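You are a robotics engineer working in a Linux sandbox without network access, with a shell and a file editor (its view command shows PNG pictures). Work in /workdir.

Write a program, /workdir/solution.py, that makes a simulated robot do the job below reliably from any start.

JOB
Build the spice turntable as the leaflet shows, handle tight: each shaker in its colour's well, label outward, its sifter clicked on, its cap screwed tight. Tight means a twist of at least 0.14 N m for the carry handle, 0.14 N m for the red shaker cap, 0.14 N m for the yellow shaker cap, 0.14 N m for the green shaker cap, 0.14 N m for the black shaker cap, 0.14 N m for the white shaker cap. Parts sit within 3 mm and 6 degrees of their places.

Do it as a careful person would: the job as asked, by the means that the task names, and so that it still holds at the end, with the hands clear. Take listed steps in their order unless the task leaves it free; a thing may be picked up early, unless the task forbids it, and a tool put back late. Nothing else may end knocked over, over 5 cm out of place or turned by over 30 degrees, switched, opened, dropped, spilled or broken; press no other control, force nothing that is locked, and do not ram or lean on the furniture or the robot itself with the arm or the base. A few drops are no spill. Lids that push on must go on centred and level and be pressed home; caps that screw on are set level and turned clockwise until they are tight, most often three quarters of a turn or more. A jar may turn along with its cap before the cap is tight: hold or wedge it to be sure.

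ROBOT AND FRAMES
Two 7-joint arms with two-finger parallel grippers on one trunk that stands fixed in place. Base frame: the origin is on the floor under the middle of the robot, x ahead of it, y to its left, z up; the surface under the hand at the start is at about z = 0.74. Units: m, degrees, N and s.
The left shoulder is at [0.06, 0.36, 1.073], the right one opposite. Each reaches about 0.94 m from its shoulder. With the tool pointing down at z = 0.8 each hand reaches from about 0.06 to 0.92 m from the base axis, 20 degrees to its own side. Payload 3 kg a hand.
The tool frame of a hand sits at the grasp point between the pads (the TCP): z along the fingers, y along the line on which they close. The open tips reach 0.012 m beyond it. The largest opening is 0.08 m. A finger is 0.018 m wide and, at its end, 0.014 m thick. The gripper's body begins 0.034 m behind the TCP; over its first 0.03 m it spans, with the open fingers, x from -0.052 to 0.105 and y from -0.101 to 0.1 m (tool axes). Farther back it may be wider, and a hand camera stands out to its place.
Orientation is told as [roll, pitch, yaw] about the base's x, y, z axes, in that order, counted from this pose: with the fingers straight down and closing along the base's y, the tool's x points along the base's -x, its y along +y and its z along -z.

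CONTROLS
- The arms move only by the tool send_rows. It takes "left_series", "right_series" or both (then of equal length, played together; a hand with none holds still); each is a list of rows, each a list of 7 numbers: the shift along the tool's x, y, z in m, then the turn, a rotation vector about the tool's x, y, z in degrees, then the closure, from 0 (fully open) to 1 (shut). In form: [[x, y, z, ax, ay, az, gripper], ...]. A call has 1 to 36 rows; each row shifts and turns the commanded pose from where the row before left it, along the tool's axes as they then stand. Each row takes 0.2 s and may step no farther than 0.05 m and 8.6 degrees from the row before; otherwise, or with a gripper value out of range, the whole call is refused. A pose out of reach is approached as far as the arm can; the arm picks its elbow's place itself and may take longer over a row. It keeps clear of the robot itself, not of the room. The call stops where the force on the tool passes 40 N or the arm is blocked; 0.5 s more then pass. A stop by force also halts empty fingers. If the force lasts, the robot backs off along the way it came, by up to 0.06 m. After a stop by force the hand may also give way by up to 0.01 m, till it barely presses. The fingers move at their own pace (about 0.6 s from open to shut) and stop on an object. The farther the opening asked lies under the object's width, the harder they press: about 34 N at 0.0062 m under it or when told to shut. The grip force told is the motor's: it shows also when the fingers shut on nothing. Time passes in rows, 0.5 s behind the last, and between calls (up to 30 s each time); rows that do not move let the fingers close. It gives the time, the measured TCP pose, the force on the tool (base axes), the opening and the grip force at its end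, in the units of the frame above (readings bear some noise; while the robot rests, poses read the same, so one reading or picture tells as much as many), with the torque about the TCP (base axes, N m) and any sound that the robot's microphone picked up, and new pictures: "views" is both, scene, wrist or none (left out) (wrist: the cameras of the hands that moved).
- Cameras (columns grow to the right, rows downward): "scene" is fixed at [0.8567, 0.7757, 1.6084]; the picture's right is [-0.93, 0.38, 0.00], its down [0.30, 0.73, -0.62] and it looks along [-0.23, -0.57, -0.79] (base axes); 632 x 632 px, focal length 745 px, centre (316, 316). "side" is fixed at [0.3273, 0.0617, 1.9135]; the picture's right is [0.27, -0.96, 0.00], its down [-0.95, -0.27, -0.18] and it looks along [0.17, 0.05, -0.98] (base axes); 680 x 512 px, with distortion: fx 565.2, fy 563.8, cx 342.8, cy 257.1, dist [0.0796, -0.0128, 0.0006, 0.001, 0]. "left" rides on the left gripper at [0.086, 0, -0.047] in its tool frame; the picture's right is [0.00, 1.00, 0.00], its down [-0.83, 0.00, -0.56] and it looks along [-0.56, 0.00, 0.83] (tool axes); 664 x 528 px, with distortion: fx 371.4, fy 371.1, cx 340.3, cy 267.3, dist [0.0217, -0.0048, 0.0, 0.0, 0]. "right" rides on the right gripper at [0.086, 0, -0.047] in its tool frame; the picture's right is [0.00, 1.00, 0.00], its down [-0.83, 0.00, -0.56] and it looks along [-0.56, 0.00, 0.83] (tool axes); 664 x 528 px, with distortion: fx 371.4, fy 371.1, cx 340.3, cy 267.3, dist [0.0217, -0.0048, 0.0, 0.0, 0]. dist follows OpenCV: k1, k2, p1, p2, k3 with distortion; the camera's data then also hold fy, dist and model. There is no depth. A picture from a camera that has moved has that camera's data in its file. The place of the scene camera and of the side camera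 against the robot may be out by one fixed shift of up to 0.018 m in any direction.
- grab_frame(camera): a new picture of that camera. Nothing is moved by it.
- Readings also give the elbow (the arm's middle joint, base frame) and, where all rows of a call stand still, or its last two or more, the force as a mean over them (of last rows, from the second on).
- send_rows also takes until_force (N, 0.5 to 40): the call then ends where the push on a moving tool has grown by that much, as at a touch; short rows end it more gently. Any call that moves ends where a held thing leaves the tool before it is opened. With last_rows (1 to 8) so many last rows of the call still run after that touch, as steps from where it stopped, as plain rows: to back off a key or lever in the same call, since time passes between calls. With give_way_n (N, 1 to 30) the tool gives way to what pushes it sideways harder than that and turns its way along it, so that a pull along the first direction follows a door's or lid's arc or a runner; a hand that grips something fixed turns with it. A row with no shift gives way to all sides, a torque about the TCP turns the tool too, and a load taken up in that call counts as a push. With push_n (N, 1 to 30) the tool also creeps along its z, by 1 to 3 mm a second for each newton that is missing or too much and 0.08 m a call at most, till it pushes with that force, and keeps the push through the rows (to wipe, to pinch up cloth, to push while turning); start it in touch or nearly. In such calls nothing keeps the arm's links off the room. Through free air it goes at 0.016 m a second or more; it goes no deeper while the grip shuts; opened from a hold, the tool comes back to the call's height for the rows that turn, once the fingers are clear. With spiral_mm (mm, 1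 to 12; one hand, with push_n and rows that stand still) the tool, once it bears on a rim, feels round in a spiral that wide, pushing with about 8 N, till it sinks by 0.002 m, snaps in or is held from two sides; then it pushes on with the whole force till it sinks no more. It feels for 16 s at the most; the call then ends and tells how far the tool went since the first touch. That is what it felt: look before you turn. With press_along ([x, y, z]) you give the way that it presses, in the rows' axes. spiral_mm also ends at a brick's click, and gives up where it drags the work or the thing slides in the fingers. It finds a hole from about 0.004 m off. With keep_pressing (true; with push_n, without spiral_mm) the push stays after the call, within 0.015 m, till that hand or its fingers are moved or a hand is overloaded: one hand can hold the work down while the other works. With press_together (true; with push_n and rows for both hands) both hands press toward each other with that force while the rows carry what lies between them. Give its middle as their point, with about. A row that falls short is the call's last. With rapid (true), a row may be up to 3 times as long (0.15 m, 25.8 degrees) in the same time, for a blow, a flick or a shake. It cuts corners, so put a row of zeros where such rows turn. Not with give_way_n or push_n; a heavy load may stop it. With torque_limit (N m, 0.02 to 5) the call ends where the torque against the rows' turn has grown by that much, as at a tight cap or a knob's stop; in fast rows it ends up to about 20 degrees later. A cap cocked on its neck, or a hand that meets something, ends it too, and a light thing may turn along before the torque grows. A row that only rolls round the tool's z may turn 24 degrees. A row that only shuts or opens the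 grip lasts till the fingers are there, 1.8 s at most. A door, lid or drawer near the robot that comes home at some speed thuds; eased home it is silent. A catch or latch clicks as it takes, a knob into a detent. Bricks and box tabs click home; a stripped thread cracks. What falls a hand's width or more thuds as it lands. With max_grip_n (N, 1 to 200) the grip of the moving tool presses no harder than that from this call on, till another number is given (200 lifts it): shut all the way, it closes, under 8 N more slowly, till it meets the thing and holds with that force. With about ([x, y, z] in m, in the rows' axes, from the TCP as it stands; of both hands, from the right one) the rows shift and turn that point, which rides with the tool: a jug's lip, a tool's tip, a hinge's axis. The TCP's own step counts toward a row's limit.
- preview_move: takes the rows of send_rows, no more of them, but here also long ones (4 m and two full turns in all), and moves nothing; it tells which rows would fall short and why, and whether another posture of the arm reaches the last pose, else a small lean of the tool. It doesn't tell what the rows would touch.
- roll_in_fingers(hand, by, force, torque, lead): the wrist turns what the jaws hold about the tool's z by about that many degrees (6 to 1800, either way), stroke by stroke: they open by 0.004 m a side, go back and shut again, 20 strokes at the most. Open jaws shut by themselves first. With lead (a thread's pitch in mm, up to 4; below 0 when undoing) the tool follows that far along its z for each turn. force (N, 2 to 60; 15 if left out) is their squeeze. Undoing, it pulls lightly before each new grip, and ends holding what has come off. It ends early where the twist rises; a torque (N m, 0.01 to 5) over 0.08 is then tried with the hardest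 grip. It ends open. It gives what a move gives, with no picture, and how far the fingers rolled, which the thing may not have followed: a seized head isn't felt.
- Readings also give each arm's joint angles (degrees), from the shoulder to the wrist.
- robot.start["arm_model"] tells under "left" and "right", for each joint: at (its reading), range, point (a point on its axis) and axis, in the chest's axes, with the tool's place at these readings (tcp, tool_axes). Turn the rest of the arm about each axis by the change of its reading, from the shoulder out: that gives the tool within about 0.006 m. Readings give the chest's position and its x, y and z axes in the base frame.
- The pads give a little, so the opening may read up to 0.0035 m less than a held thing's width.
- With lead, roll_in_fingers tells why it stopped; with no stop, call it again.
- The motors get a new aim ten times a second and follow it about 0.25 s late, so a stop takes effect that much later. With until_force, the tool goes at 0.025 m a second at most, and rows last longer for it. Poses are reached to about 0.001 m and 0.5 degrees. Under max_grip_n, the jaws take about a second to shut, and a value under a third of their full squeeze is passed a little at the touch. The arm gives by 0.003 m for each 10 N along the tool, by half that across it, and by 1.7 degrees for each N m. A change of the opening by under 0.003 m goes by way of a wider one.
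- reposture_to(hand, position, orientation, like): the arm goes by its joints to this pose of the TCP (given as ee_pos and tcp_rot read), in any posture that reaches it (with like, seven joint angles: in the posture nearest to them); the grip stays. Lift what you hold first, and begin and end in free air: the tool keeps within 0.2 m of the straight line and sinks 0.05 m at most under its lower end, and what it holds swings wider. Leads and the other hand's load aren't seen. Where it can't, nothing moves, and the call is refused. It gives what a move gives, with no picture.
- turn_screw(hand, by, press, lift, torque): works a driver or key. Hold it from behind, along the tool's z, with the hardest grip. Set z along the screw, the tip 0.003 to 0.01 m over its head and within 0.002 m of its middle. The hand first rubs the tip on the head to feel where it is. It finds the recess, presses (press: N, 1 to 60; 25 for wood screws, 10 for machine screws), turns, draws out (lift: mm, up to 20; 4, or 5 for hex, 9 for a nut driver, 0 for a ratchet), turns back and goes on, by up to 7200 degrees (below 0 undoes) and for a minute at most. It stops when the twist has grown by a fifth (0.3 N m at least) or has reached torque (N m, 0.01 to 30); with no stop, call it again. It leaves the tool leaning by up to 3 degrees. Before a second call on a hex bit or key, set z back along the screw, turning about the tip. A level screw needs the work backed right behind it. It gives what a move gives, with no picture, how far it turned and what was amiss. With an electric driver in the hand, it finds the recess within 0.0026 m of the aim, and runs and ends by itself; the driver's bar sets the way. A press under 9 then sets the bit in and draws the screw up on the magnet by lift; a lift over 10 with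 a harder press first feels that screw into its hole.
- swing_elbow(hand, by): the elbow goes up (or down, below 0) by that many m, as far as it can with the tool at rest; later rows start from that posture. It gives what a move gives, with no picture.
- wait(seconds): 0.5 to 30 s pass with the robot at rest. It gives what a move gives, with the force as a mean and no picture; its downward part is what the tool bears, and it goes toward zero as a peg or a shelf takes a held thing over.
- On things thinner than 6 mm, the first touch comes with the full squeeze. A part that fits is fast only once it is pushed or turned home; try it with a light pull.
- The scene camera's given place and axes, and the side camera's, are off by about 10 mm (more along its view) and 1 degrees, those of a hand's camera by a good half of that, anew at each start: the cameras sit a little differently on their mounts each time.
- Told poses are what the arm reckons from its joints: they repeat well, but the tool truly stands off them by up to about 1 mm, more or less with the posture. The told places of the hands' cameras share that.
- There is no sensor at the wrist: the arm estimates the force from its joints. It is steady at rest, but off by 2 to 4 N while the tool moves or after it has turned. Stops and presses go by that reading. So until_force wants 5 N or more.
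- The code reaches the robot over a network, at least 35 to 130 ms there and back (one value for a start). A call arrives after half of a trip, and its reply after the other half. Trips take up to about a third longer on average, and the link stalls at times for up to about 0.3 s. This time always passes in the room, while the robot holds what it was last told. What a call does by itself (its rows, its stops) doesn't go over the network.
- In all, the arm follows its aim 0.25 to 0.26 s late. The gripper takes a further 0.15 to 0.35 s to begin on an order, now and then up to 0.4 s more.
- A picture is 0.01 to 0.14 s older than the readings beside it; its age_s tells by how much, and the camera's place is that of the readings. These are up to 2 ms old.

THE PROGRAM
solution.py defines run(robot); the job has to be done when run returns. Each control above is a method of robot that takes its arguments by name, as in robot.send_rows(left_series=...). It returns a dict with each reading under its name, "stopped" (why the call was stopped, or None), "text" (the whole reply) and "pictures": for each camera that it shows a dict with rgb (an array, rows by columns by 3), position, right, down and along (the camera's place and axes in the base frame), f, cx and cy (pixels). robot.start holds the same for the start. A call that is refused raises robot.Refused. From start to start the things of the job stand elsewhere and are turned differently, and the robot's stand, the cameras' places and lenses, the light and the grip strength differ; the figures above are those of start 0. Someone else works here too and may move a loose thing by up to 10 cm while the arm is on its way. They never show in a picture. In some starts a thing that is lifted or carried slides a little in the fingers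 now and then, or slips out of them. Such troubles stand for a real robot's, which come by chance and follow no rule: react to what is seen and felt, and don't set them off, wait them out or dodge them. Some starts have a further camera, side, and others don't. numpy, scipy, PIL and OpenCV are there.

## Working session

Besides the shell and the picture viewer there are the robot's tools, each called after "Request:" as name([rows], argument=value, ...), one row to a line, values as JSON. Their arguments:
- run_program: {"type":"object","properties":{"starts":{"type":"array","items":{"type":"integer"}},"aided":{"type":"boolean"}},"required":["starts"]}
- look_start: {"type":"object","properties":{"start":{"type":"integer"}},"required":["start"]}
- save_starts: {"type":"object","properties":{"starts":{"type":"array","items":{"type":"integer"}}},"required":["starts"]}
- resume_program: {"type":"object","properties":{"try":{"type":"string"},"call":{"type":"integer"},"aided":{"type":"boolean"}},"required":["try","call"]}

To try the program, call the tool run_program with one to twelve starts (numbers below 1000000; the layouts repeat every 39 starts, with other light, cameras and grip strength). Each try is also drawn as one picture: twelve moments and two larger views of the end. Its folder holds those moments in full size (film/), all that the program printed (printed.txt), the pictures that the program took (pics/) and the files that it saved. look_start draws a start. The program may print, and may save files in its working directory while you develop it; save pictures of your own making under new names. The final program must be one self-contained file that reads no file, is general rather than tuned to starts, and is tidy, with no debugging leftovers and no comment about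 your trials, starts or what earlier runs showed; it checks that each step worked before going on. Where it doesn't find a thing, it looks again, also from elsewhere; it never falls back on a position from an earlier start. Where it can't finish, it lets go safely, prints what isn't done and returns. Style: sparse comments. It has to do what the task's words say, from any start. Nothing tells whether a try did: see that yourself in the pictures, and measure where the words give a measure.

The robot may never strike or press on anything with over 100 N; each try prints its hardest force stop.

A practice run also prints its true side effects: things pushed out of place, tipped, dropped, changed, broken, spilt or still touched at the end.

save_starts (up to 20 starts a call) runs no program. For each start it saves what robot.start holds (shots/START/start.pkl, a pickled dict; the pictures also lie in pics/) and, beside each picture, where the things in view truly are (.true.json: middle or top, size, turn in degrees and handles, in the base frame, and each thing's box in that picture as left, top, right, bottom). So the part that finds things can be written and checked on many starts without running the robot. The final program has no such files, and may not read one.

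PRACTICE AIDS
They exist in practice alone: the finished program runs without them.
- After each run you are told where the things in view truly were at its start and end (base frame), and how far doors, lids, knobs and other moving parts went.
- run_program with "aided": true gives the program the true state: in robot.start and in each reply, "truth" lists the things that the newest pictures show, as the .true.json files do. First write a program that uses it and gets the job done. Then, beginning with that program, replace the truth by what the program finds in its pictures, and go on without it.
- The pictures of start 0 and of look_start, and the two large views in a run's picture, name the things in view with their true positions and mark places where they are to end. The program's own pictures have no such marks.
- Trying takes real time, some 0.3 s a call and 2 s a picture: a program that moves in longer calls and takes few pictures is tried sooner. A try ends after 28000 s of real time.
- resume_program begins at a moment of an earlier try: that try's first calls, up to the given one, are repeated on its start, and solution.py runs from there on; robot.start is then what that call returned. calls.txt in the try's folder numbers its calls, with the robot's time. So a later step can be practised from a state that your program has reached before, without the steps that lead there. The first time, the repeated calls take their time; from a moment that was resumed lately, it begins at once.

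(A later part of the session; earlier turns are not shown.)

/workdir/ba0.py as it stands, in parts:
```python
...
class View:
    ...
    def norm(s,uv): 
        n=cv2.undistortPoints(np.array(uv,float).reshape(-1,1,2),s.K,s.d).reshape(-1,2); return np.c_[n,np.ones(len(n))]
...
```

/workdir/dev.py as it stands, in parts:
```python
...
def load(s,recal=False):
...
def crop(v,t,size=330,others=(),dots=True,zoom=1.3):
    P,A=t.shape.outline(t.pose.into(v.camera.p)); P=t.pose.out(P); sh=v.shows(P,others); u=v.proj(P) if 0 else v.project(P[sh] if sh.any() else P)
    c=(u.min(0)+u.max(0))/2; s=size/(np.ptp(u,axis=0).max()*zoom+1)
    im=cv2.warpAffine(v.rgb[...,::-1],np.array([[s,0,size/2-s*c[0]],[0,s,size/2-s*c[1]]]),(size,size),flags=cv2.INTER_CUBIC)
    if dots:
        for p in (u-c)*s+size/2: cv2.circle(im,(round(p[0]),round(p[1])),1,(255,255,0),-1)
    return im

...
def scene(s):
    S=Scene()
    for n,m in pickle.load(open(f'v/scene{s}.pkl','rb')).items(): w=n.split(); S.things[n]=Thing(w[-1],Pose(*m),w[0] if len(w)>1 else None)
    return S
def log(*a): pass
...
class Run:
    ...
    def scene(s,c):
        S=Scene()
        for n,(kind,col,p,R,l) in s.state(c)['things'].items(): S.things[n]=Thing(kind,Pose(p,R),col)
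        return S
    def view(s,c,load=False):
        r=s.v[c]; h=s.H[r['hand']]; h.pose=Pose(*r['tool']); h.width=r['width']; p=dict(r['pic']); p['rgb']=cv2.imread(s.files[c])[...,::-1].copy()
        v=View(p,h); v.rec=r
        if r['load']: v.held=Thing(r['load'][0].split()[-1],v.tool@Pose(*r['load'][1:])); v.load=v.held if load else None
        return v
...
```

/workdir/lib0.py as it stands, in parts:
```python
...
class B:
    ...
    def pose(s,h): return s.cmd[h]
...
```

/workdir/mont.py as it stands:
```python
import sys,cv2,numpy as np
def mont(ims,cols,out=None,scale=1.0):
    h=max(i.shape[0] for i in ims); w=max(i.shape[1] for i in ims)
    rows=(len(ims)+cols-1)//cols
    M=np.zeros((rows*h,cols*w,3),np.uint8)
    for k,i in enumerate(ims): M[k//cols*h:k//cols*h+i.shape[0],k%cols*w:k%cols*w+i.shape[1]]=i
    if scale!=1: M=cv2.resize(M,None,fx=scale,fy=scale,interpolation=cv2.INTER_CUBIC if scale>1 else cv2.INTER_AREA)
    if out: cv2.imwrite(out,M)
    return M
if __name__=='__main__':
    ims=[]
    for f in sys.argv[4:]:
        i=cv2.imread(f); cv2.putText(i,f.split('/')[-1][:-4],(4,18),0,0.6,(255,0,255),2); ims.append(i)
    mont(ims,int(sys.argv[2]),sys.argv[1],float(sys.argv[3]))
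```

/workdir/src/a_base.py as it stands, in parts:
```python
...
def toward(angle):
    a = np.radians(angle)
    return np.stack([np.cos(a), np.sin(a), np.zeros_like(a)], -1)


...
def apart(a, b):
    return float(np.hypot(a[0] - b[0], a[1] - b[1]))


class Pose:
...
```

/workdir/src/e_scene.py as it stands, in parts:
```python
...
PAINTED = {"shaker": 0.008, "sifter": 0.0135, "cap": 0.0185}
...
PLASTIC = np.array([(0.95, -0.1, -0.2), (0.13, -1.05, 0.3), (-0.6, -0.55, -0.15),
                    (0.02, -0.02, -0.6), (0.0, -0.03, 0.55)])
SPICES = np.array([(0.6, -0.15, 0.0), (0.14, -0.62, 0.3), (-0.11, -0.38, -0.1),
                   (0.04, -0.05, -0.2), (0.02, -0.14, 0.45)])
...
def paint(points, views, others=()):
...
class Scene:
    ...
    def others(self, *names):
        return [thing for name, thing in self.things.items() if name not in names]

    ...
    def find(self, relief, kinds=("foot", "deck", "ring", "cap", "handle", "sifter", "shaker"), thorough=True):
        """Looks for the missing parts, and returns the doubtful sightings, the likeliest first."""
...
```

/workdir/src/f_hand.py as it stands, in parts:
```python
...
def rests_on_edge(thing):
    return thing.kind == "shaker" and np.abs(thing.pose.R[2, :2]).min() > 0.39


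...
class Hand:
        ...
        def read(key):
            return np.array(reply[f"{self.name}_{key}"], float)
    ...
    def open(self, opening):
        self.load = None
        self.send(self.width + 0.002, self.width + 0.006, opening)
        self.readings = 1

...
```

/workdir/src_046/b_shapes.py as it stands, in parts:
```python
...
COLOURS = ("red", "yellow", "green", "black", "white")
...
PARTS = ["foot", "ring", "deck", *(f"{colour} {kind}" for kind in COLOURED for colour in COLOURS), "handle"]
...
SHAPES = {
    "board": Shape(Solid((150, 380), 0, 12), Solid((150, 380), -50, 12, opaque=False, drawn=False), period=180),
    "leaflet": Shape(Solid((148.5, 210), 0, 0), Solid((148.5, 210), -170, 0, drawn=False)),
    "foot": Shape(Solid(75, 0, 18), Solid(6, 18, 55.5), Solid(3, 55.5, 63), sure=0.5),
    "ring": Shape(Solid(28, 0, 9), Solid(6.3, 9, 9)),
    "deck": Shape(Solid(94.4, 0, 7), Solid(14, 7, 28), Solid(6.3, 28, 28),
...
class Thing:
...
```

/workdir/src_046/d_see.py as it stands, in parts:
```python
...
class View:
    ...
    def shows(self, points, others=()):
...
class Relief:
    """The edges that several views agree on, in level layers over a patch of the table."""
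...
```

View /workdir/v/o.png

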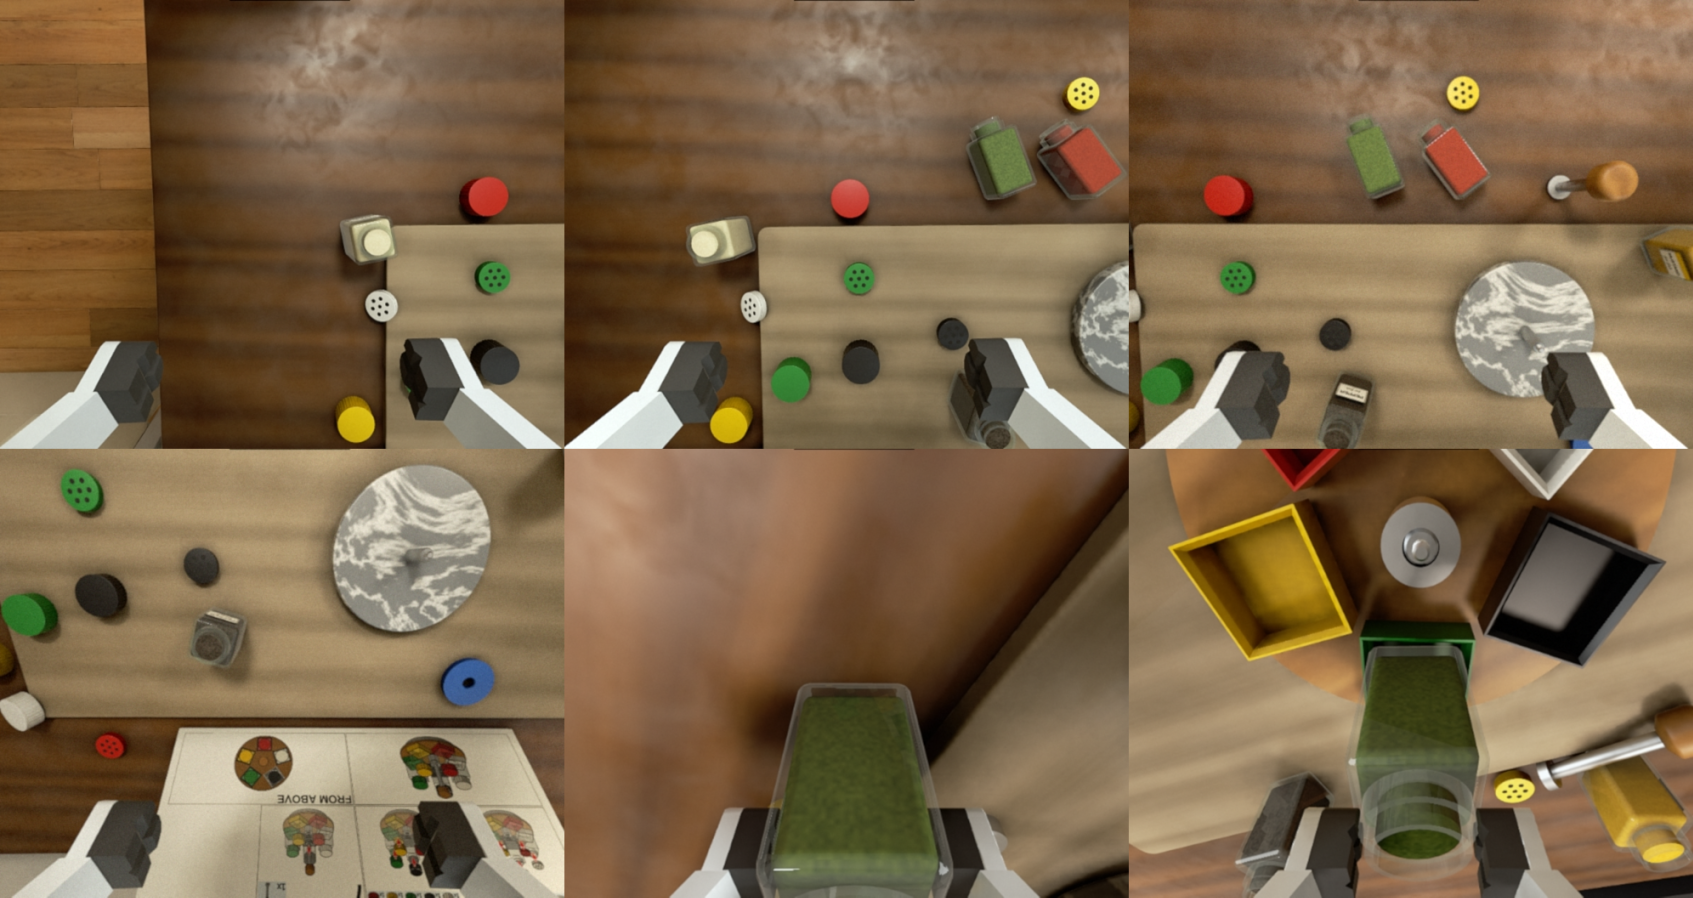

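```bash
cd /workdir && cat > t17.py <<'E'
# colour samples at true places, from survey views, over all runs
exec(open('dev.py').read())
out=[]
for name in sorted(glob.glob('runs/04[1-6]_start*')+glob.glob('runs/052_start*')):
    try: R=Run(name.split('/')[-1])
    except Exception: continue
    if not R.states or min(R.v)>30: continue
    L=open(name+'/log.txt').read().split('\n'); cal=[int(l.split()[0]) for l in L if ' mount ' in l]
    end=cal[-1]; beg=max([c for c in cal if c<end],default=0)
    cs=[c for c in sorted(R.v) if beg<c<=end]; V=[R.view(c) for c in cs]; T=R.v[cs[-1]]['truth']
    S=R.scene(R.states[0]); casts={n:h.cast.copy() for n,h in R.H.items()}
    for h in R.H.values(): h.cast=np.zeros(3)
    rec=dict(name=name[5:],casts=casts,things={})
    def per(points,others): return {n:[paint(points,[v],others) for v in V if v.hand.name==n and v.shows(points,others).mean()>.6] for n in R.H}
    for n in PARTS:
        w=n.split()
        if len(w)<2: continue
        if n in T and T[n]['tilt']<2: t=Thing(w[1],Pose(np.array(T[n]['centre'])-Z*SHAPES[w[1]].height/2),w[0])
        elif n in S.things and (n not in T or apart(S[n].middle,T[n]['centre'])<.01): t=S[n]
        else: continue
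        ring = toward(np.arange(0, 360, 20.0)) * PAINTED[t.kind] + Z * min(t.shape.height * 0.9, 0.057)
        rec['things'][n]=per(t.pose.out(ring),[o for o in S.others() if apart(o.middle,t.middle)>.02]),t.pose.tilt
    b=S['board']; g=b.pose.out(np.array(list(product(np.linspace(-.13,.13,4),np.linspace(-.35,.35,10),[.0121]))))
    rec['board']={n:sum((per(p+toward(np.arange(0,360,60.))*.01,S.others('board'))[n] for p in g),[]) for n in R.H}
    b=S['leaflet']; g=b.pose.out(np.array(list(product(np.linspace(-.13,.13,4),np.linspace(-.19,.19,6),[.0005]))))
    rec['leaflet']={n:sum((per(p+toward(np.arange(0,360,60.))@b.pose.R.T*.01,S.others('leaflet'))[n] for p in g),[]) for n in R.H}
    out.append(rec)
pickle.dump(out,open('v/colours.pkl','wb')); print(len(out))
E
time python3 t17.py; cat > t18.py <<'E'
import pickle,numpy as np
np.set_printoptions(precision=2,suppress=True,linewidth=220,floatmode='fixed',sign=' ')
D=pickle.load(open('v/colours.pkl','rb')); seen=set()
med=lambda d: np.median(d['left']+d['right'],0)
for r in D:
    k=r['name'].split('t')[-1]
    if k in seen: continue
    seen.add(k)
    print('%3s'%k,'F',(r['casts']['left']+r['casts']['right'])[:2]/2,'B',med(r['board'])[:2],'L',med(r['leaflet'])[:2],*[c[0]+str(med(r['things'][c+' shaker'][0])) if c+' shaker' in r['things'] else '' for c in ('yellow','green','black','white')])
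E
python3 t18.py
```

```text
46
 10 F [ 0.04 -0.05] B [ 0.15 -0.23] L [ 0.13 -0.18] y[ 0.19 -0.56  0.06] g[-0.04 -0.32 -0.14] b[ 0.05 -0.09 -0.18] w[ 0.09 -0.25  0.27]
 13 F [ 0.01 -0.03] B [ 0.11 -0.19] L [ 0.02 -0.07] y[ 0.17 -0.51  0.02] g[-0.07 -0.36 -0.17] b[ 0.03 -0.08 -0.18] w[ 0.04 -0.17  0.39]
 15 F [-0.01 -0.00] B [ 0.12 -0.16] L [ 0.04 -0.05] y[ 0.16 -0.50  0.09] g[-0.07 -0.24  0.00] b[ 0.04 -0.04 -0.16] w[ 0.05 -0.17  0.35]
 16 F [-0.02  0.01] B [ 0.09 -0.16] L [ 0.00 -0.04] y[ 0.09 -0.43  0.16] g[-0.09 -0.26 -0.15] b[ 0.01 -0.05 -0.26] w[ 0.01 -0.12  0.44]
  4 F [-0.05  0.02] B [ 0.05 -0.14] L [-0.03 -0.04] y[ 0.10 -0.61  0.15] g[-0.14 -0.26 -0.19] b[-0.01 -0.03 -0.32] w[-0.02 -0.12  0.34]
  6 F [ 0.09 -0.10] B [ 0.20 -0.27] L [ 0.15 -0.17] y[ 0.20 -0.89  0.36] g[ 0.02 -0.37 -0.29] b[ 0.11 -0.16 -0.32] w[ 0.13 -0.28  0.32]
  7 F [ 0.03 -0.03] B [ 0.12 -0.21] L [ 0.06 -0.10] y[ 0.17 -0.60 -0.01] g[-0.04 -0.35 -0.16] b[ 0.06 -0.10 -0.21] w[ 0.04 -0.17  0.32]
  9 F [ 0.04 -0.02] B [ 0.15 -0.20] L [ 0.11 -0.12] y[ 0.19 -0.59  0.00] g[-0.04 -0.30 -0.29] b[ 0.08 -0.08 -0.28] w[ 0.08 -0.18  0.36]
 11 F [ 0.06 -0.02] B [ 0.15 -0.16] L [ 0.11 -0.08] y[ 0.20 -0.52  0.07] g[-0.05 -0.40 -0.27] b[ 0.07 -0.06 -0.34] w[ 0.08 -0.17  0.45]
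  8 F [-0.02 -0.07] B [ 0.12 -0.26] L [ 0.04 -0.16] y[ 0.12 -0.56  0.28] g[-0.11 -0.35 -0.24] b[ 0.01 -0.13  0.01] w[ 0.00 -0.23  0.59]
 12 F [ 0.02 -0.06] B [ 0.14 -0.24] L [ 0.05 -0.12] y[ 0.17 -0.76  0.23] g[-0.08 -0.35  0.07] b[ 0.05 -0.13 -0.27] w[ 0.04 -0.23  0.19]
 17 F [ 0.03 -0.01] B [ 0.12 -0.17] L [ 0.06 -0.08] y[ 0.15 -0.70  0.31] g[-0.05 -0.30 -0.15] b[ 0.07 -0.08 -0.32] w[ 0.04 -0.16  0.43]
 19 F [ 0.02  0.01] B [ 0.13 -0.16] L [ 0.04 -0.05] y[ 0.16 -0.80  0.41] g[-0.06 -0.26 -0.18] b[ 0.04 -0.05 -0.22] w[ 0.04 -0.13  0.21]
 20 F [ 0.03  0.01] B [ 0.14 -0.15] L [ 0.05 -0.04] y[ 0.18 -0.48  0.24] g[-0.06 -0.25 -0.18] b[ 0.05 -0.06 -0.18] w[ 0.07 -0.15  0.31]
 21 F [ 0.03 -0.03] B [ 0.14 -0.20] L [ 0.05 -0.10] y[ 0.19 -0.59 -0.08] g[-0.07 -0.35 -0.15] b[ 0.06 -0.08 -0.32] w[ 0.07 -0.23  0.42]
 22 F [ 0.06 -0.04] B [ 0.17 -0.21] L [ 0.08 -0.10] y[ 0.21 -0.70  0.11] g[-0.03 -0.28 -0.24] b[ 0.07 -0.09 -0.27] w[ 0.09 -0.20  0.30]
 23 F [ 0.08 -0.08] B [ 0.20 -0.27] L [ 0.11 -0.15] y[ 0.23 -0.81  0.22] g[-0.00 -0.39 -0.12] b[ 0.11 -0.16 -0.13] w[ 0.12 -0.25  0.29]
 24 F [ 0.03 -0.03] B [ 0.10 -0.17] L [ 0.03 -0.07] y[ 0.16 -0.48  0.06] g[-0.06 -0.26 -0.29] b[ 0.03 -0.07 -0.28] w[ 0.09 -0.20  0.22]
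 25 F [ 0.04 -0.07] B [ 0.14 -0.22] L [ 0.05 -0.11] y[ 0.13 -0.76  0.34] g[-0.06 -0.31 -0.09] b[ 0.05 -0.09 -0.07] w[ 0.09 -0.27  0.35]
 26 F [ 0.01 -0.07] B [ 0.14 -0.25] L [ 0.05 -0.15]  g[-0.07 -0.37 -0.26] b[ 0.06 -0.15 -0.32] w[ 0.03 -0.25  0.38]
 27 F [-0.00 -0.02] B [ 0.11 -0.20] L [ 0.03 -0.07] y[ 0.16 -0.52  0.11] g[-0.13 -0.42 -0.07] b[ 0.03 -0.09 -0.13] w[ 0.00 -0.14  0.50]
 28 F [-0.01 -0.02] B [ 0.13 -0.20] L [ 0.06 -0.08] y[ 0.18 -0.60  0.10] g[-0.10 -0.25 -0.22] b[ 0.09 -0.11 -0.02] w[-0.03 -0.18  0.35]
 59 F [ 0.01 -0.01] B [ 0.14 -0.20] L [ 0.06 -0.09] y[ 0.20 -0.58  0.06] g[-0.08 -0.33 -0.25] b[ 0.06 -0.09 -0.23] w[ 0.07 -0.17  0.21]
 60 F [ 0.05 -0.01] B [ 0.15 -0.18] L [ 0.06 -0.06] y[ 0.21 -0.46 -0.13] g[-0.05 -0.35 -0.13] b[ 0.07 -0.08 -0.32] w[ 0.08 -0.17  0.30]
 61 F [ 0.02 -0.05] B [ 0.12 -0.22] L [ 0.04 -0.10] y[ 0.15 -0.58  0.13] g[-0.04 -0.33 -0.18] b[ 0.04 -0.12 -0.26] w[ 0.05 -0.22  0.25]
 62 F [ 0.01 -0.01] B [ 0.11 -0.16] L [ 0.03 -0.05] y[ 0.12 -0.34  0.26] g[-0.07 -0.31 -0.08] b[ 0.03 -0.06 -0.29] w[ 0.05 -0.19  0.24]
 66 F [ 0.02 -0.03] B [ 0.14 -0.20] L [ 0.11 -0.12] y[ 0.17 -0.56  0.13] g[-0.09 -0.43  0.06] b[ 0.05 -0.08 -0.17] w[ 0.05 -0.18  0.59]
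 67 F [ 0.03 -0.04] B [ 0.14 -0.22] L [ 0.05 -0.11] y[ 0.21 -0.55 -0.03] g[-0.04 -0.29 -0.17] b[ 0.07 -0.10 -0.09] w[ 0.06 -0.22  0.28]
 78 F [-0.02  0.02] B [ 0.10 -0.15] L [ 0.03 -0.08] y[ 0.17 -0.48 -0.01] g[-0.12 -0.34 -0.12] b[ 0.00 -0.01 -0.30] w[ 0.01 -0.13  0.48]
 79 F [ 0.00 -0.00] B [ 0.17 -0.26] L [ 0.09 -0.15] y[ 0.22 -0.69  0.06] g[-0.04 -0.44 -0.22] b[ 0.06 -0.13 -0.16] w[ 0.08 -0.28  0.23]
 80 F [-0.07  0.14] B [ 0.13 -0.26] L [ 0.05 -0.13] y[ 0.21 -0.70  0.04]  b[ 0.07 -0.15 -0.37] w[ 0.03 -0.19  0.68]
 81 F [-0.02  0.00] B [ 0.09 -0.16] L [ 0.01 -0.05] y[ 0.14 -0.39  0.08] g[-0.12 -0.39 -0.11] b[ 0.01 -0.05 -0.20] w[ 0.02 -0.18  0.32]
 82 F [-0.02  0.02] B [ 0.10 -0.14] L [ 0.02 -0.03] y[ 0.15 -0.57  0.20] g[-0.10 -0.23 -0.16] b[ 0.02 -0.04 -0.33] w[ 0.03 -0.13  0.43]
 83 F [-0.02  0.01] B [ 0.09 -0.16] L [ 0.01 -0.05] y[ 0.15 -0.71  0.03] g[-0.14 -0.39 -0.11] b[ 0.03 -0.05 -0.21] w[ 0.01 -0.16  0.42]
 84 F [ 0.00  0.04] B [ 0.11 -0.12] L [ 0.02 -0.00] y[ 0.14 -0.62  0.44] g[-0.07 -0.18 -0.13] b[ 0.02 -0.02 -0.16] w[ 0.04 -0.11  0.37]
 85 F [-0.01  0.02] B [ 0.10 -0.13] L [ 0.01 -0.02] y[ 0.16 -0.52 -0.09] g[-0.12 -0.30 -0.11] b[ 0.02 -0.04 -0.25] w[ 0.03 -0.15  0.31]
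 88 F [ 0.02 -0.04] B [ 0.13 -0.21] L [ 0.04 -0.09] y[ 0.19 -0.57 -0.01] g[-0.06 -0.31 -0.09] b[ 0.05 -0.07 -0.25] w[ 0.06 -0.22  0.25]
 91 F [ 0.03 -0.04] B [ 0.13 -0.22] L [ 0.06 -0.12] y[ 0.17 -0.53  0.08] g[-0.07 -0.43 -0.11] b[ 0.05 -0.11 -0.22] w[ 0.05 -0.19  0.42]
real	2m20.695s
user	2m18.104s
sys	0m2.438s
```

```bash
cd /workdir && awk '$1>=526 && $1<=592' runs/052_start79/log.txt | cut -c1-170; grep -E "base deck" runs/052_start79/log.txt | head -8; grep -E "found foot|confirm foot" runs/052_start79/log.txt
```

```text
526 571 pick yellow shaker left tool [0.452 0.011 0.796] swivel -154 lean [-0.  0.  0.] open 0.058
529 575   confirm yellow shaker [-0.1 0.3 -0.0] 0.58 1
532 576   confirm yellow shaker [0.0 -0.4 -0.0] 0.66 1
532 576   confirm yellow shaker [-0.1 0.2 -0.1] 0.61 2
532 576   seen False yellow shaker [0.453 0.011 0.781] tilt 0 match 0.61 err [-0.4 0.4 -0.3] tilt 0 dyaw -0
535 582   shut 0.0423 [-0.6  0.   0.2]
539 585    stop left stopped in row 7 (left hand): the held thing left the tool; the commanded pose is now the measured one [-139.2 104.1 -18.9] [-0.3 -0.7  8.5] [ 0.8  0
539 585 TROUBLE the yellow shaker slipped out of the fingers
542 591    stop left  [0.9 -2.0 -2.2] [-0.1 -0.4 -0.2] [ 1.  -3.5 -2.7]
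552 596 review ['yellow shaker']
552 596 look into shaker [ 0.467 -0.049  0.763] tilt 91 match 0.35
564 625 refound yellow shaker [ 0.47  -0.047  0.766] tilt 90 match 0.49 err [0.0 0.6 -1.2] tilt 90 dyaw -157
566 625 pick handle left tool [ 0.513 -0.016  0.852] swivel -5 lean [-0. -0.  0.] open 0.048
569 642   confirm handle [0.3 -0.2 -0.0] 0.77 1
572 644   confirm handle [0.1 0.2 -0.0] 0.76 1
572 644   confirm handle [-0.0 -0.1 -0.1] 0.78 2
572 644   seen False handle [ 0.514 -0.016  0.808] tilt 0 match 0.78
575 649   shut 0.0308 [ 0.7 -0.9  0.3]
578 650   hold handle [-0.1 -0.1 -0.0] [-0.3 0.3 0.1] [ 0.  -0.1  0. ] 0.83 0.85 true-seen None 
579 650 set down handle [0.449 0.19  0.841] swivel -6 lean [ 0. -0.  0.]
584 660    press 2.5 [-1.4  0.8  5.5] False
585 661   landed [0.7 -0.3 -0.2]
589 664 pick yellow sifter left tool [ 0.349 -0.07   0.753] swivel -19 lean [0. 0. 0.] open 0.05
592 670   confirm yellow sifter [0.8 0.3 -0.0] 0.96 1
384 430   base deck [-0.1 0.0 0.1] 0.3 0.75 3
405 447   base deck [-0.1 -0.3 0.6] -0.0 0.7 2
459 506   base deck [-0.7 0.0 0.1] 0.6 0.73 2
484 530   base deck [0.6 0.5 0.2] 0.1 0.68 2
509 555   base deck [0.4 -0.1 0.2] 0.4 0.76 2
199 189 found foot [0.688 0.04  0.782] tilt 0 match 0.64 err [-0.5 -0.3 -2.0] tilt 0 dyaw -0
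322 374   confirm foot [0.0 -0.1 -0.1] 0.67 2
353 403   confirm foot [-0.3 -0.2 -0.1] 0.75 2
```

Request:
save_starts(starts=[117,118,119,120,121,122,123,124,125,126,127,128,129,130,131,132,133,134,135,136])

```text
shots/117: start.pkl, pics/000_scene.true.json, pics/000_right.true.json, pics/000_left.true.json, pics/000_side.true.json
shots/118: start.pkl, pics/000_scene.true.json, pics/000_right.true.json, pics/000_left.true.json, pics/000_side.true.json
shots/119: start.pkl, pics/000_scene.true.json, pics/000_right.true.json, pics/000_left.true.json, pics/000_side.true.json
shots/120: start.pkl, pics/000_scene.true.json, pics/000_right.true.json, pics/000_left.true.json, pics/000_side.true.json
shots/121: start.pkl, pics/000_scene.true.json, pics/000_right.true.json, pics/000_left.true.json, pics/000_side.true.json
shots/122: start.pkl, pics/000_scene.true.json, pics/000_right.true.json, pics/000_left.true.json, pics/000_side.true.json
shots/123: start.pkl, pics/000_scene.true.json, pics/000_right.true.json, pics/000_left.true.json, pics/000_side.true.json
shots/124: start.pkl, pics/000_scene.true.json, pics/000_right.true.json, pics/000_left.true.json, pics/000_side.true.json
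shots/125: start.pkl, pics/000_scene.true.json, pics/000_right.true.json, pics/000_left.true.json, pics/000_side.true.json
shots/126: start.pkl, pics/000_scene.true.json, pics/000_right.true.json, pics/000_left.true.json, pics/000_side.true.json
shots/127: start.pkl, pics/000_scene.true.json, pics/000_right.true.json, pics/000_left.true.json, pics/000_side.true.json
shots/128: start.pkl, pics/000_scene.true.json, pics/000_right.true.json, pics/000_left.true.json, pics/000_side.true.json
shots/129: start.pkl, pics/000_scene.true.json, pics/000_right.true.json, pics/000_left.true.json, pics/000_side.true.json
shots/130: start.pkl, pics/000_scene.true.json, pics/000_right.true.json, pics/000_left.true.json, pics/000_side.true.json
shots/131: start.pkl, pics/000_scene.true.json, pics/000_right.true.json, pics/000_left.true.json, pics/000_side.true.json
shots/132: start.pkl, pics/000_scene.true.json, pics/000_right.true.json, pics/000_left.true.json, pics/000_side.true.json
shots/133: start.pkl, pics/000_scene.true.json, pics/000_right.true.json, pics/000_left.true.json, pics/000_side.true.json
shots/134: start.pkl, pics/000_scene.true.json, pics/000_right.true.json, pics/000_left.true.json, pics/000_side.true.json
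shots/135: start.pkl, pics/000_scene.true.json, pics/000_right.true.json, pics/000_left.true.json, pics/000_side.true.json
shots/136: start.pkl, pics/000_scene.true.json, pics/000_right.true.json, pics/000_left.true.json, pics/000_side.true.json
```

Request:
save_starts(starts=[137,138,139,140,141,142,143,144,145,156,157,158,159,160,161,162,163,164,165,166])

```text
shots/137: start.pkl, pics/000_scene.true.json, pics/000_right.true.json, pics/000_left.true.json, pics/000_side.true.json
shots/138: start.pkl, pics/000_scene.true.json, pics/000_right.true.json, pics/000_left.true.json, pics/000_side.true.json
shots/139: start.pkl, pics/000_scene.true.json, pics/000_right.true.json, pics/000_left.true.json, pics/000_side.true.json
shots/140: start.pkl, pics/000_scene.true.json, pics/000_right.true.json, pics/000_left.true.json, pics/000_side.true.json
shots/141: start.pkl, pics/000_scene.true.json, pics/000_right.true.json, pics/000_left.true.json, pics/000_side.true.json
shots/142: start.pkl, pics/000_scene.true.json, pics/000_right.true.json, pics/000_left.true.json, pics/000_side.true.json
shots/143: start.pkl, pics/000_scene.true.json, pics/000_right.true.json, pics/000_left.true.json, pics/000_side.true.json
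shots/144: start.pkl, pics/000_scene.true.json, pics/000_right.true.json, pics/000_left.true.json, pics/000_side.true.json
shots/145: start.pkl, pics/000_scene.true.json, pics/000_right.true.json, pics/000_left.true.json, pics/000_side.true.json
shots/156: start.pkl, pics/000_scene.true.json, pics/000_right.true.json, pics/000_left.true.json, pics/000_side.true.json
shots/157: start.pkl, pics/000_scene.true.json, pics/000_right.true.json, pics/000_left.true.json, pics/000_side.true.json
shots/158: start.pkl, pics/000_scene.true.json, pics/000_right.true.json, pics/000_left.true.json, pics/000_side.true.json
shots/159: start.pkl, pics/000_scene.true.json, pics/000_right.true.json, pics/000_left.true.json, pics/000_side.true.json
shots/160: start.pkl, pics/000_scene.true.json, pics/000_right.true.json, pics/000_left.true.json, pics/000_side.true.json
shots/161: start.pkl, pics/000_scene.true.json, pics/000_right.true.json, pics/000_left.true.json, pics/000_side.true.json
shots/162: start.pkl, pics/000_scene.true.json, pics/000_right.true.json, pics/000_left.true.json, pics/000_side.true.json
shots/163: start.pkl, pics/000_scene.true.json, pics/000_right.true.json, pics/000_left.true.json, pics/000_side.true.json
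shots/164: start.pkl, pics/000_scene.true.json, pics/000_right.true.json, pics/000_left.true.json, pics/000_side.true.json
shots/165: start.pkl, pics/000_scene.true.json, pics/000_right.true.json, pics/000_left.true.json, pics/000_side.true.json
shots/166: start.pkl, pics/000_scene.true.json, pics/000_right.true.json, pics/000_left.true.json, pics/000_side.true.json
```

Request:
save_starts(starts=[167,168,169,170,171,172,173,174,175,176,177,178,179,180,181,182,183,184,195,196])

```text
shots/167: start.pkl, pics/000_scene.true.json, pics/000_right.true.json, pics/000_left.true.json, pics/000_side.true.json
shots/168: start.pkl, pics/000_scene.true.json, pics/000_right.true.json, pics/000_left.true.json, pics/000_side.true.json
shots/169: start.pkl, pics/000_scene.true.json, pics/000_right.true.json, pics/000_left.true.json, pics/000_side.true.json
shots/170: start.pkl, pics/000_scene.true.json, pics/000_right.true.json, pics/000_left.true.json, pics/000_side.true.json
shots/171: start.pkl, pics/000_scene.true.json, pics/000_right.true.json, pics/000_left.true.json, pics/000_side.true.json
shots/172: start.pkl, pics/000_scene.true.json, pics/000_right.true.json, pics/000_left.true.json, pics/000_side.true.json
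shots/173: start.pkl, pics/000_scene.true.json, pics/000_right.true.json, pics/000_left.true.json, pics/000_side.true.json
shots/174: start.pkl, pics/000_scene.true.json, pics/000_right.true.json, pics/000_left.true.json, pics/000_side.true.json
shots/175: start.pkl, pics/000_scene.true.json, pics/000_right.true.json, pics/000_left.true.json, pics/000_side.true.json
shots/176: start.pkl, pics/000_scene.true.json, pics/000_right.true.json, pics/000_left.true.json, pics/000_side.true.json
shots/177: start.pkl, pics/000_scene.true.json, pics/000_right.true.json, pics/000_left.true.json, pics/000_side.true.json
shots/178: start.pkl, pics/000_scene.true.json, pics/000_right.true.json, pics/000_left.true.json, pics/000_side.true.json
shots/179: start.pkl, pics/000_scene.true.json, pics/000_right.true.json, pics/000_left.true.json, pics/000_side.true.json
shots/180: start.pkl, pics/000_scene.true.json, pics/000_right.true.json, pics/000_left.true.json, pics/000_side.true.json
shots/181: start.pkl, pics/000_scene.true.json, pics/000_right.true.json, pics/000_left.true.json, pics/000_side.true.json
shots/182: start.pkl, pics/000_scene.true.json, pics/000_right.true.json, pics/000_left.true.json, pics/000_side.true.json
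shots/183: start.pkl, pics/000_scene.true.json, pics/000_right.true.json, pics/000_left.true.json, pics/000_side.true.json
shots/184: start.pkl, pics/000_scene.true.json, pics/000_right.true.json, pics/000_left.true.json, pics/000_side.true.json
shots/195: start.pkl, pics/000_scene.true.json, pics/000_right.true.json, pics/000_left.true.json, pics/000_side.true.json
shots/196: start.pkl, pics/000_scene.true.json, pics/000_right.true.json, pics/000_left.true.json, pics/000_side.true.json
```

```bash
cd /workdir && cat > t19.py <<'E'
import json,cv2,numpy as np,glob
ims=[]
for s in [*range(117,146),*range(156,185),195,196]:
    d=f'shots/{s}/pics/000_scene'; im=cv2.imread(d+'.png'); c=json.load(open(d+'.json')); T=json.load(open(d+'.true.json'))
    T=T['things'] if isinstance(T,dict) else T
    f=[t for t in T if t['name']=='turntable foot']
    p=np.array(f[0]['centre'] if f else [.69,.15,.78])-[.05,-.05,0]-c['position']; u=np.array([p@c['right'],p@c['down']])/(p@c['along'])*c['f']+[c['cx'],c['cy']]
    k=170/(0.5*c['f']/(p@c['along']))
    o=cv2.warpAffine(im,np.array([[k,0,85-k*u[0]],[0,k,85-k*u[1]]]),(170,170),flags=cv2.INTER_AREA); cv2.putText(o,str(s),(2,12),0,.4,(255,255,0),1); ims.append(o)
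cv2.imwrite('v/o.png',np.vstack([np.hstack(ims[i:i+10]) for i in range(0,60,10)]))
E
python3 t19.py
```

```text
(no output)
```

View /workdir/v/o.png

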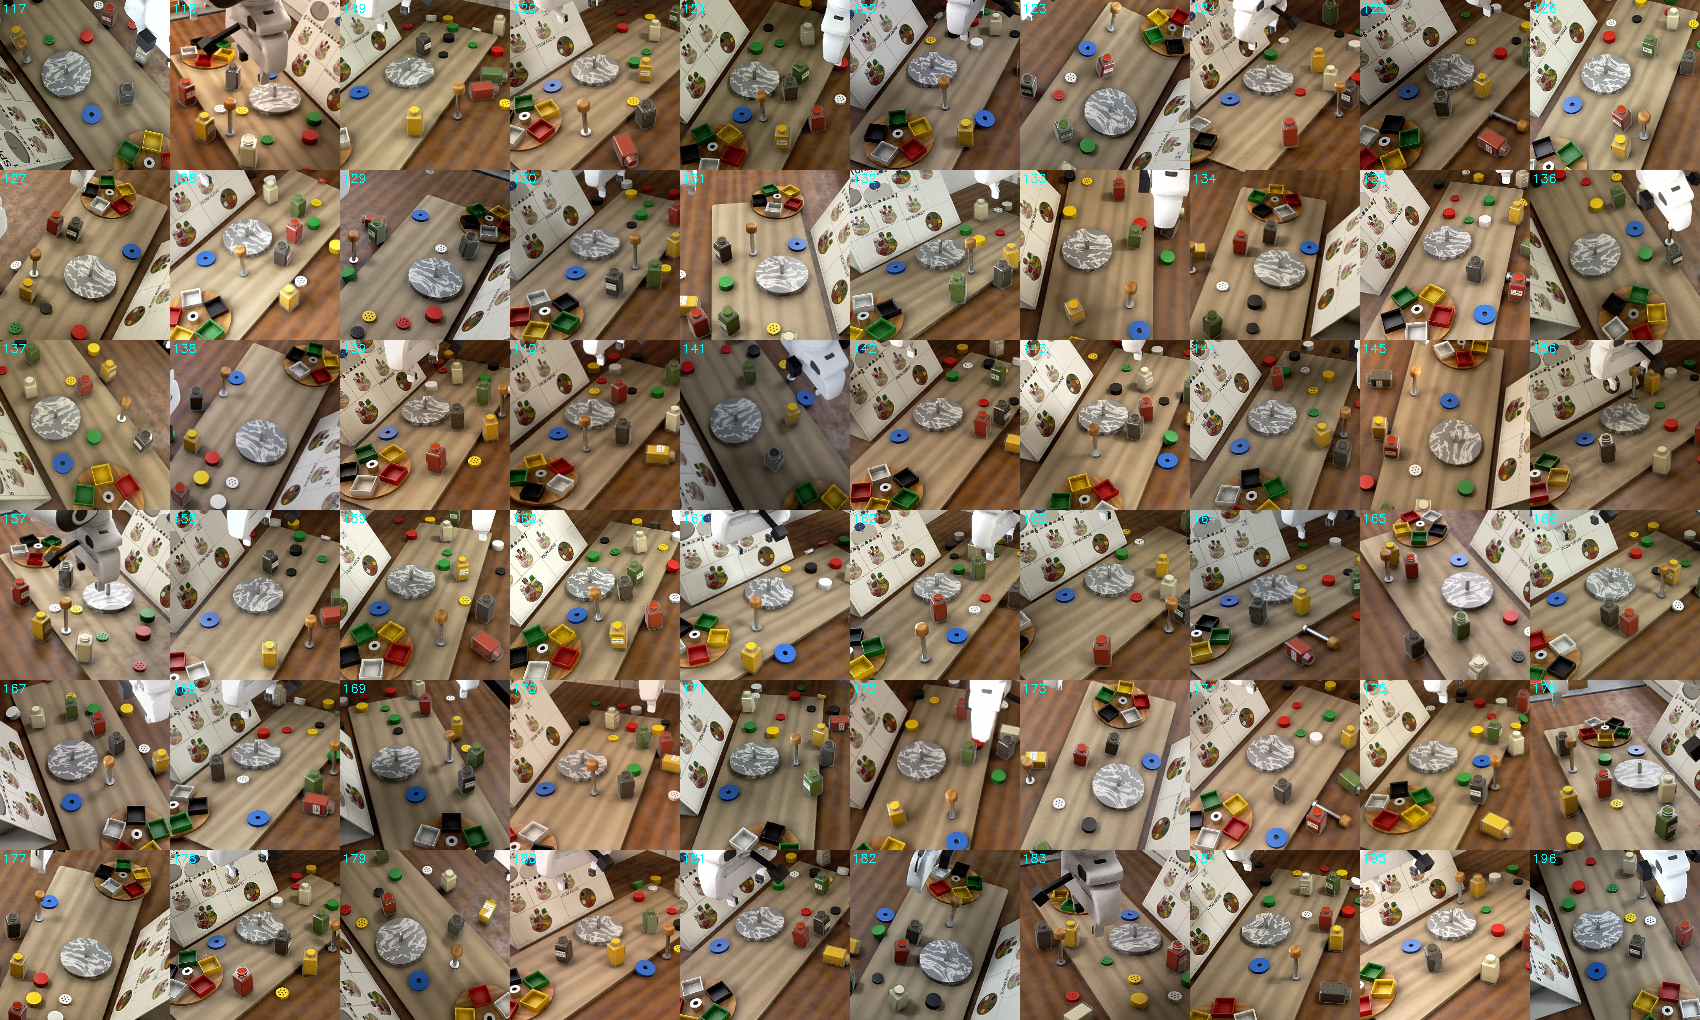

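```bash
cd /workdir && cat > t18.py <<'E'
exec(open('dev.py').read())
D=pickle.load(open('v/colours.pkl','rb')); seen=set(); M={}; A={}
for r in D:
    k=r['name'].split('t')[-1]
    if k in seen: continue
    seen.add(k)
    if k in('79','80'): r['casts']={n:(np.median(r['board'][n],0)-(.11,-.17,0))*(1,1,0) for n in r['casts']}
    for n,(d,tilt) in r['things'].items():
        c,kind=n.split(); L=[x-r['casts'][h] for h in d for x in d[h]]
        if not L: continue
        s=np.median(L,0); A.setdefault(n,[]).append(s)
        hues, shades = np.hsplit(SPICES if kind == "shaker" else PLASTIC, [2])
        hues = hues * np.clip(hues @ s[:2] / (hues ** 2).sum(1), 0.6, 1.6)[:, None]
        q = np.linalg.norm(np.c_[hues - s[:2], 0.4 * (shades - s[2])], axis=1); i=COLOURS.index(c); own=q[i]; q[i]=9
        M.setdefault(n,[]).append((round(float(q.min()-own),2),round(float(own),2),COLOURS[q.argmin()][:2],k))
for n in M: print(n,np.median(A[n],0).round(2),sorted(M[n])[:4])
E
python3 t18.py; cat > t15.py <<'E'
exec(open('dev.py').read())
R=Run('052_start79')
cs=[c for c in sorted(R.v) if 552<c<=564]; V=[R.view(c) for c in cs]
print(R.states)
S=R.scene(526); del S.things['yellow shaker']
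S.find(Relief(V,(.35,-.17),(.59,.07)),['shaker']); t=S['yellow shaker']; print(t.middle,t.pose.R,t.pose.tilt,rests_on_edge(t),t.match); pickle.dump((t.pose.p,t.pose.R),open('v/y79.pkl','wb'))
cv2.imwrite('v/o.png',np.hstack([crop(v,t,400,zoom=2) for v in V]))
E
python3 t15.py
```

```text
red shaker [ 0.41 -0.12 -0.17] [(0.19, 0.14, 'bl', '6'), (0.21, 0.08, 'bl', '59'), (0.21, 0.11, 'bl', '62'), (0.22, 0.08, 'bl', '17')]
yellow shaker [ 0.15 -0.54  0.09] [(0.1, 0.18, 'gr', '60'), (0.14, 0.03, 'wh', '62'), (0.15, 0.11, 'wh', '81'), (0.15, 0.16, 'gr', '85')]
green shaker [-0.08 -0.28 -0.15] [(0.13, 0.05, 'bl', '28'), (0.13, 0.07, 'bl', '24'), (0.13, 0.07, 'wh', '12'), (0.16, 0.06, 'bl', '22')]
black shaker [ 0.03 -0.06 -0.24] [(0.1, 0.09, 'wh', '8'), (0.12, 0.07, 'wh', '28'), (0.14, 0.04, 'gr', '27'), (0.15, 0.04, 'gr', '12')]
white shaker [ 0.03 -0.17  0.34] [(0.05, 0.11, 'gr', '12'), (0.07, 0.1, 'gr', '59'), (0.08, 0.09, 'gr', '79'), (0.08, 0.1, 'gr', '19')]
red sifter [ 1.05 -0.11 -0.12] [(0.62, 0.11, 'bl', '6'), (0.64, 0.13, 'bl', '84'), (0.71, 0.1, 'bl', '78'), (0.72, 0.11, 'bl', '8')]
yellow sifter [ 0.13 -1.31  0.29] [(0.33, 0.13, 'gr', '61'), (0.55, 0.06, 'gr', '91'), (0.58, 0.06, 'gr', '80'), (0.64, 0.04, 'gr', '17')]
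green sifter [-0.62 -0.56 -0.14] [(0.47, 0.08, 'ye', '22'), (0.6, 0.04, 'ye', '24'), (0.6, 0.05, 'ye', '7'), (0.6, 0.06, 'ye', '9')]
black sifter [ 0.03 -0.01 -0.7 ] [(0.23, 0.12, 'wh', '81'), (0.29, 0.09, 'wh', '15'), (0.34, 0.07, 'wh', '16'), (0.36, 0.06, 'wh', '62')]
white sifter [ 0.   -0.01  0.58] [(0.26, 0.1, 'bl', '83'), (0.33, 0.07, 'bl', '7'), (0.35, 0.07, 'bl', '21'), (0.39, 0.05, 'bl', '67')]
red cap [ 1.03 -0.11 -0.19] [(0.78, 0.04, 'bl', '28'), (0.79, 0.11, 'bl', '85'), (0.8, 0.09, 'bl', '16'), (0.82, 0.05, 'bl', '67')]
yellow cap [ 0.14 -1.33  0.27] [(0.69, 0.05, 'gr', '11'), (0.79, 0.13, 'gr', '21'), (0.8, 0.04, 'gr', '7'), (0.84, 0.0, 'gr', '59')]
green cap [-0.61 -0.57 -0.21] [(0.56, 0.07, 'ye', '16'), (0.59, 0.03, 'ye', '26'), (0.59, 0.08, 'ye', '9'), (0.6, 0.06, 'ye', '19')]
black cap [ 0.04 -0.02 -0.66] [(0.24, 0.11, 'wh', '15'), (0.3, 0.09, 'wh', '8'), (0.33, 0.07, 'wh', '24'), (0.35, 0.06, 'wh', '23')]
white cap [ 0.01 -0.02  0.65] [(0.35, 0.05, 'bl', '80'), (0.36, 0.06, 'bl', '21'), (0.37, 0.04, 'bl', '11'), (0.4, 0.03, 'bl', '61')]
[199, 347, 384, 414, 466, 491, 516]
[ 0.469  -0.0486  0.7637] [[-0.9614  0.2726  0.0362]
 [-0.0288  0.031  -0.9991]
 [-0.2735 -0.9616 -0.022 ]] 91.25983268153111 False 0.44336376996431126
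```

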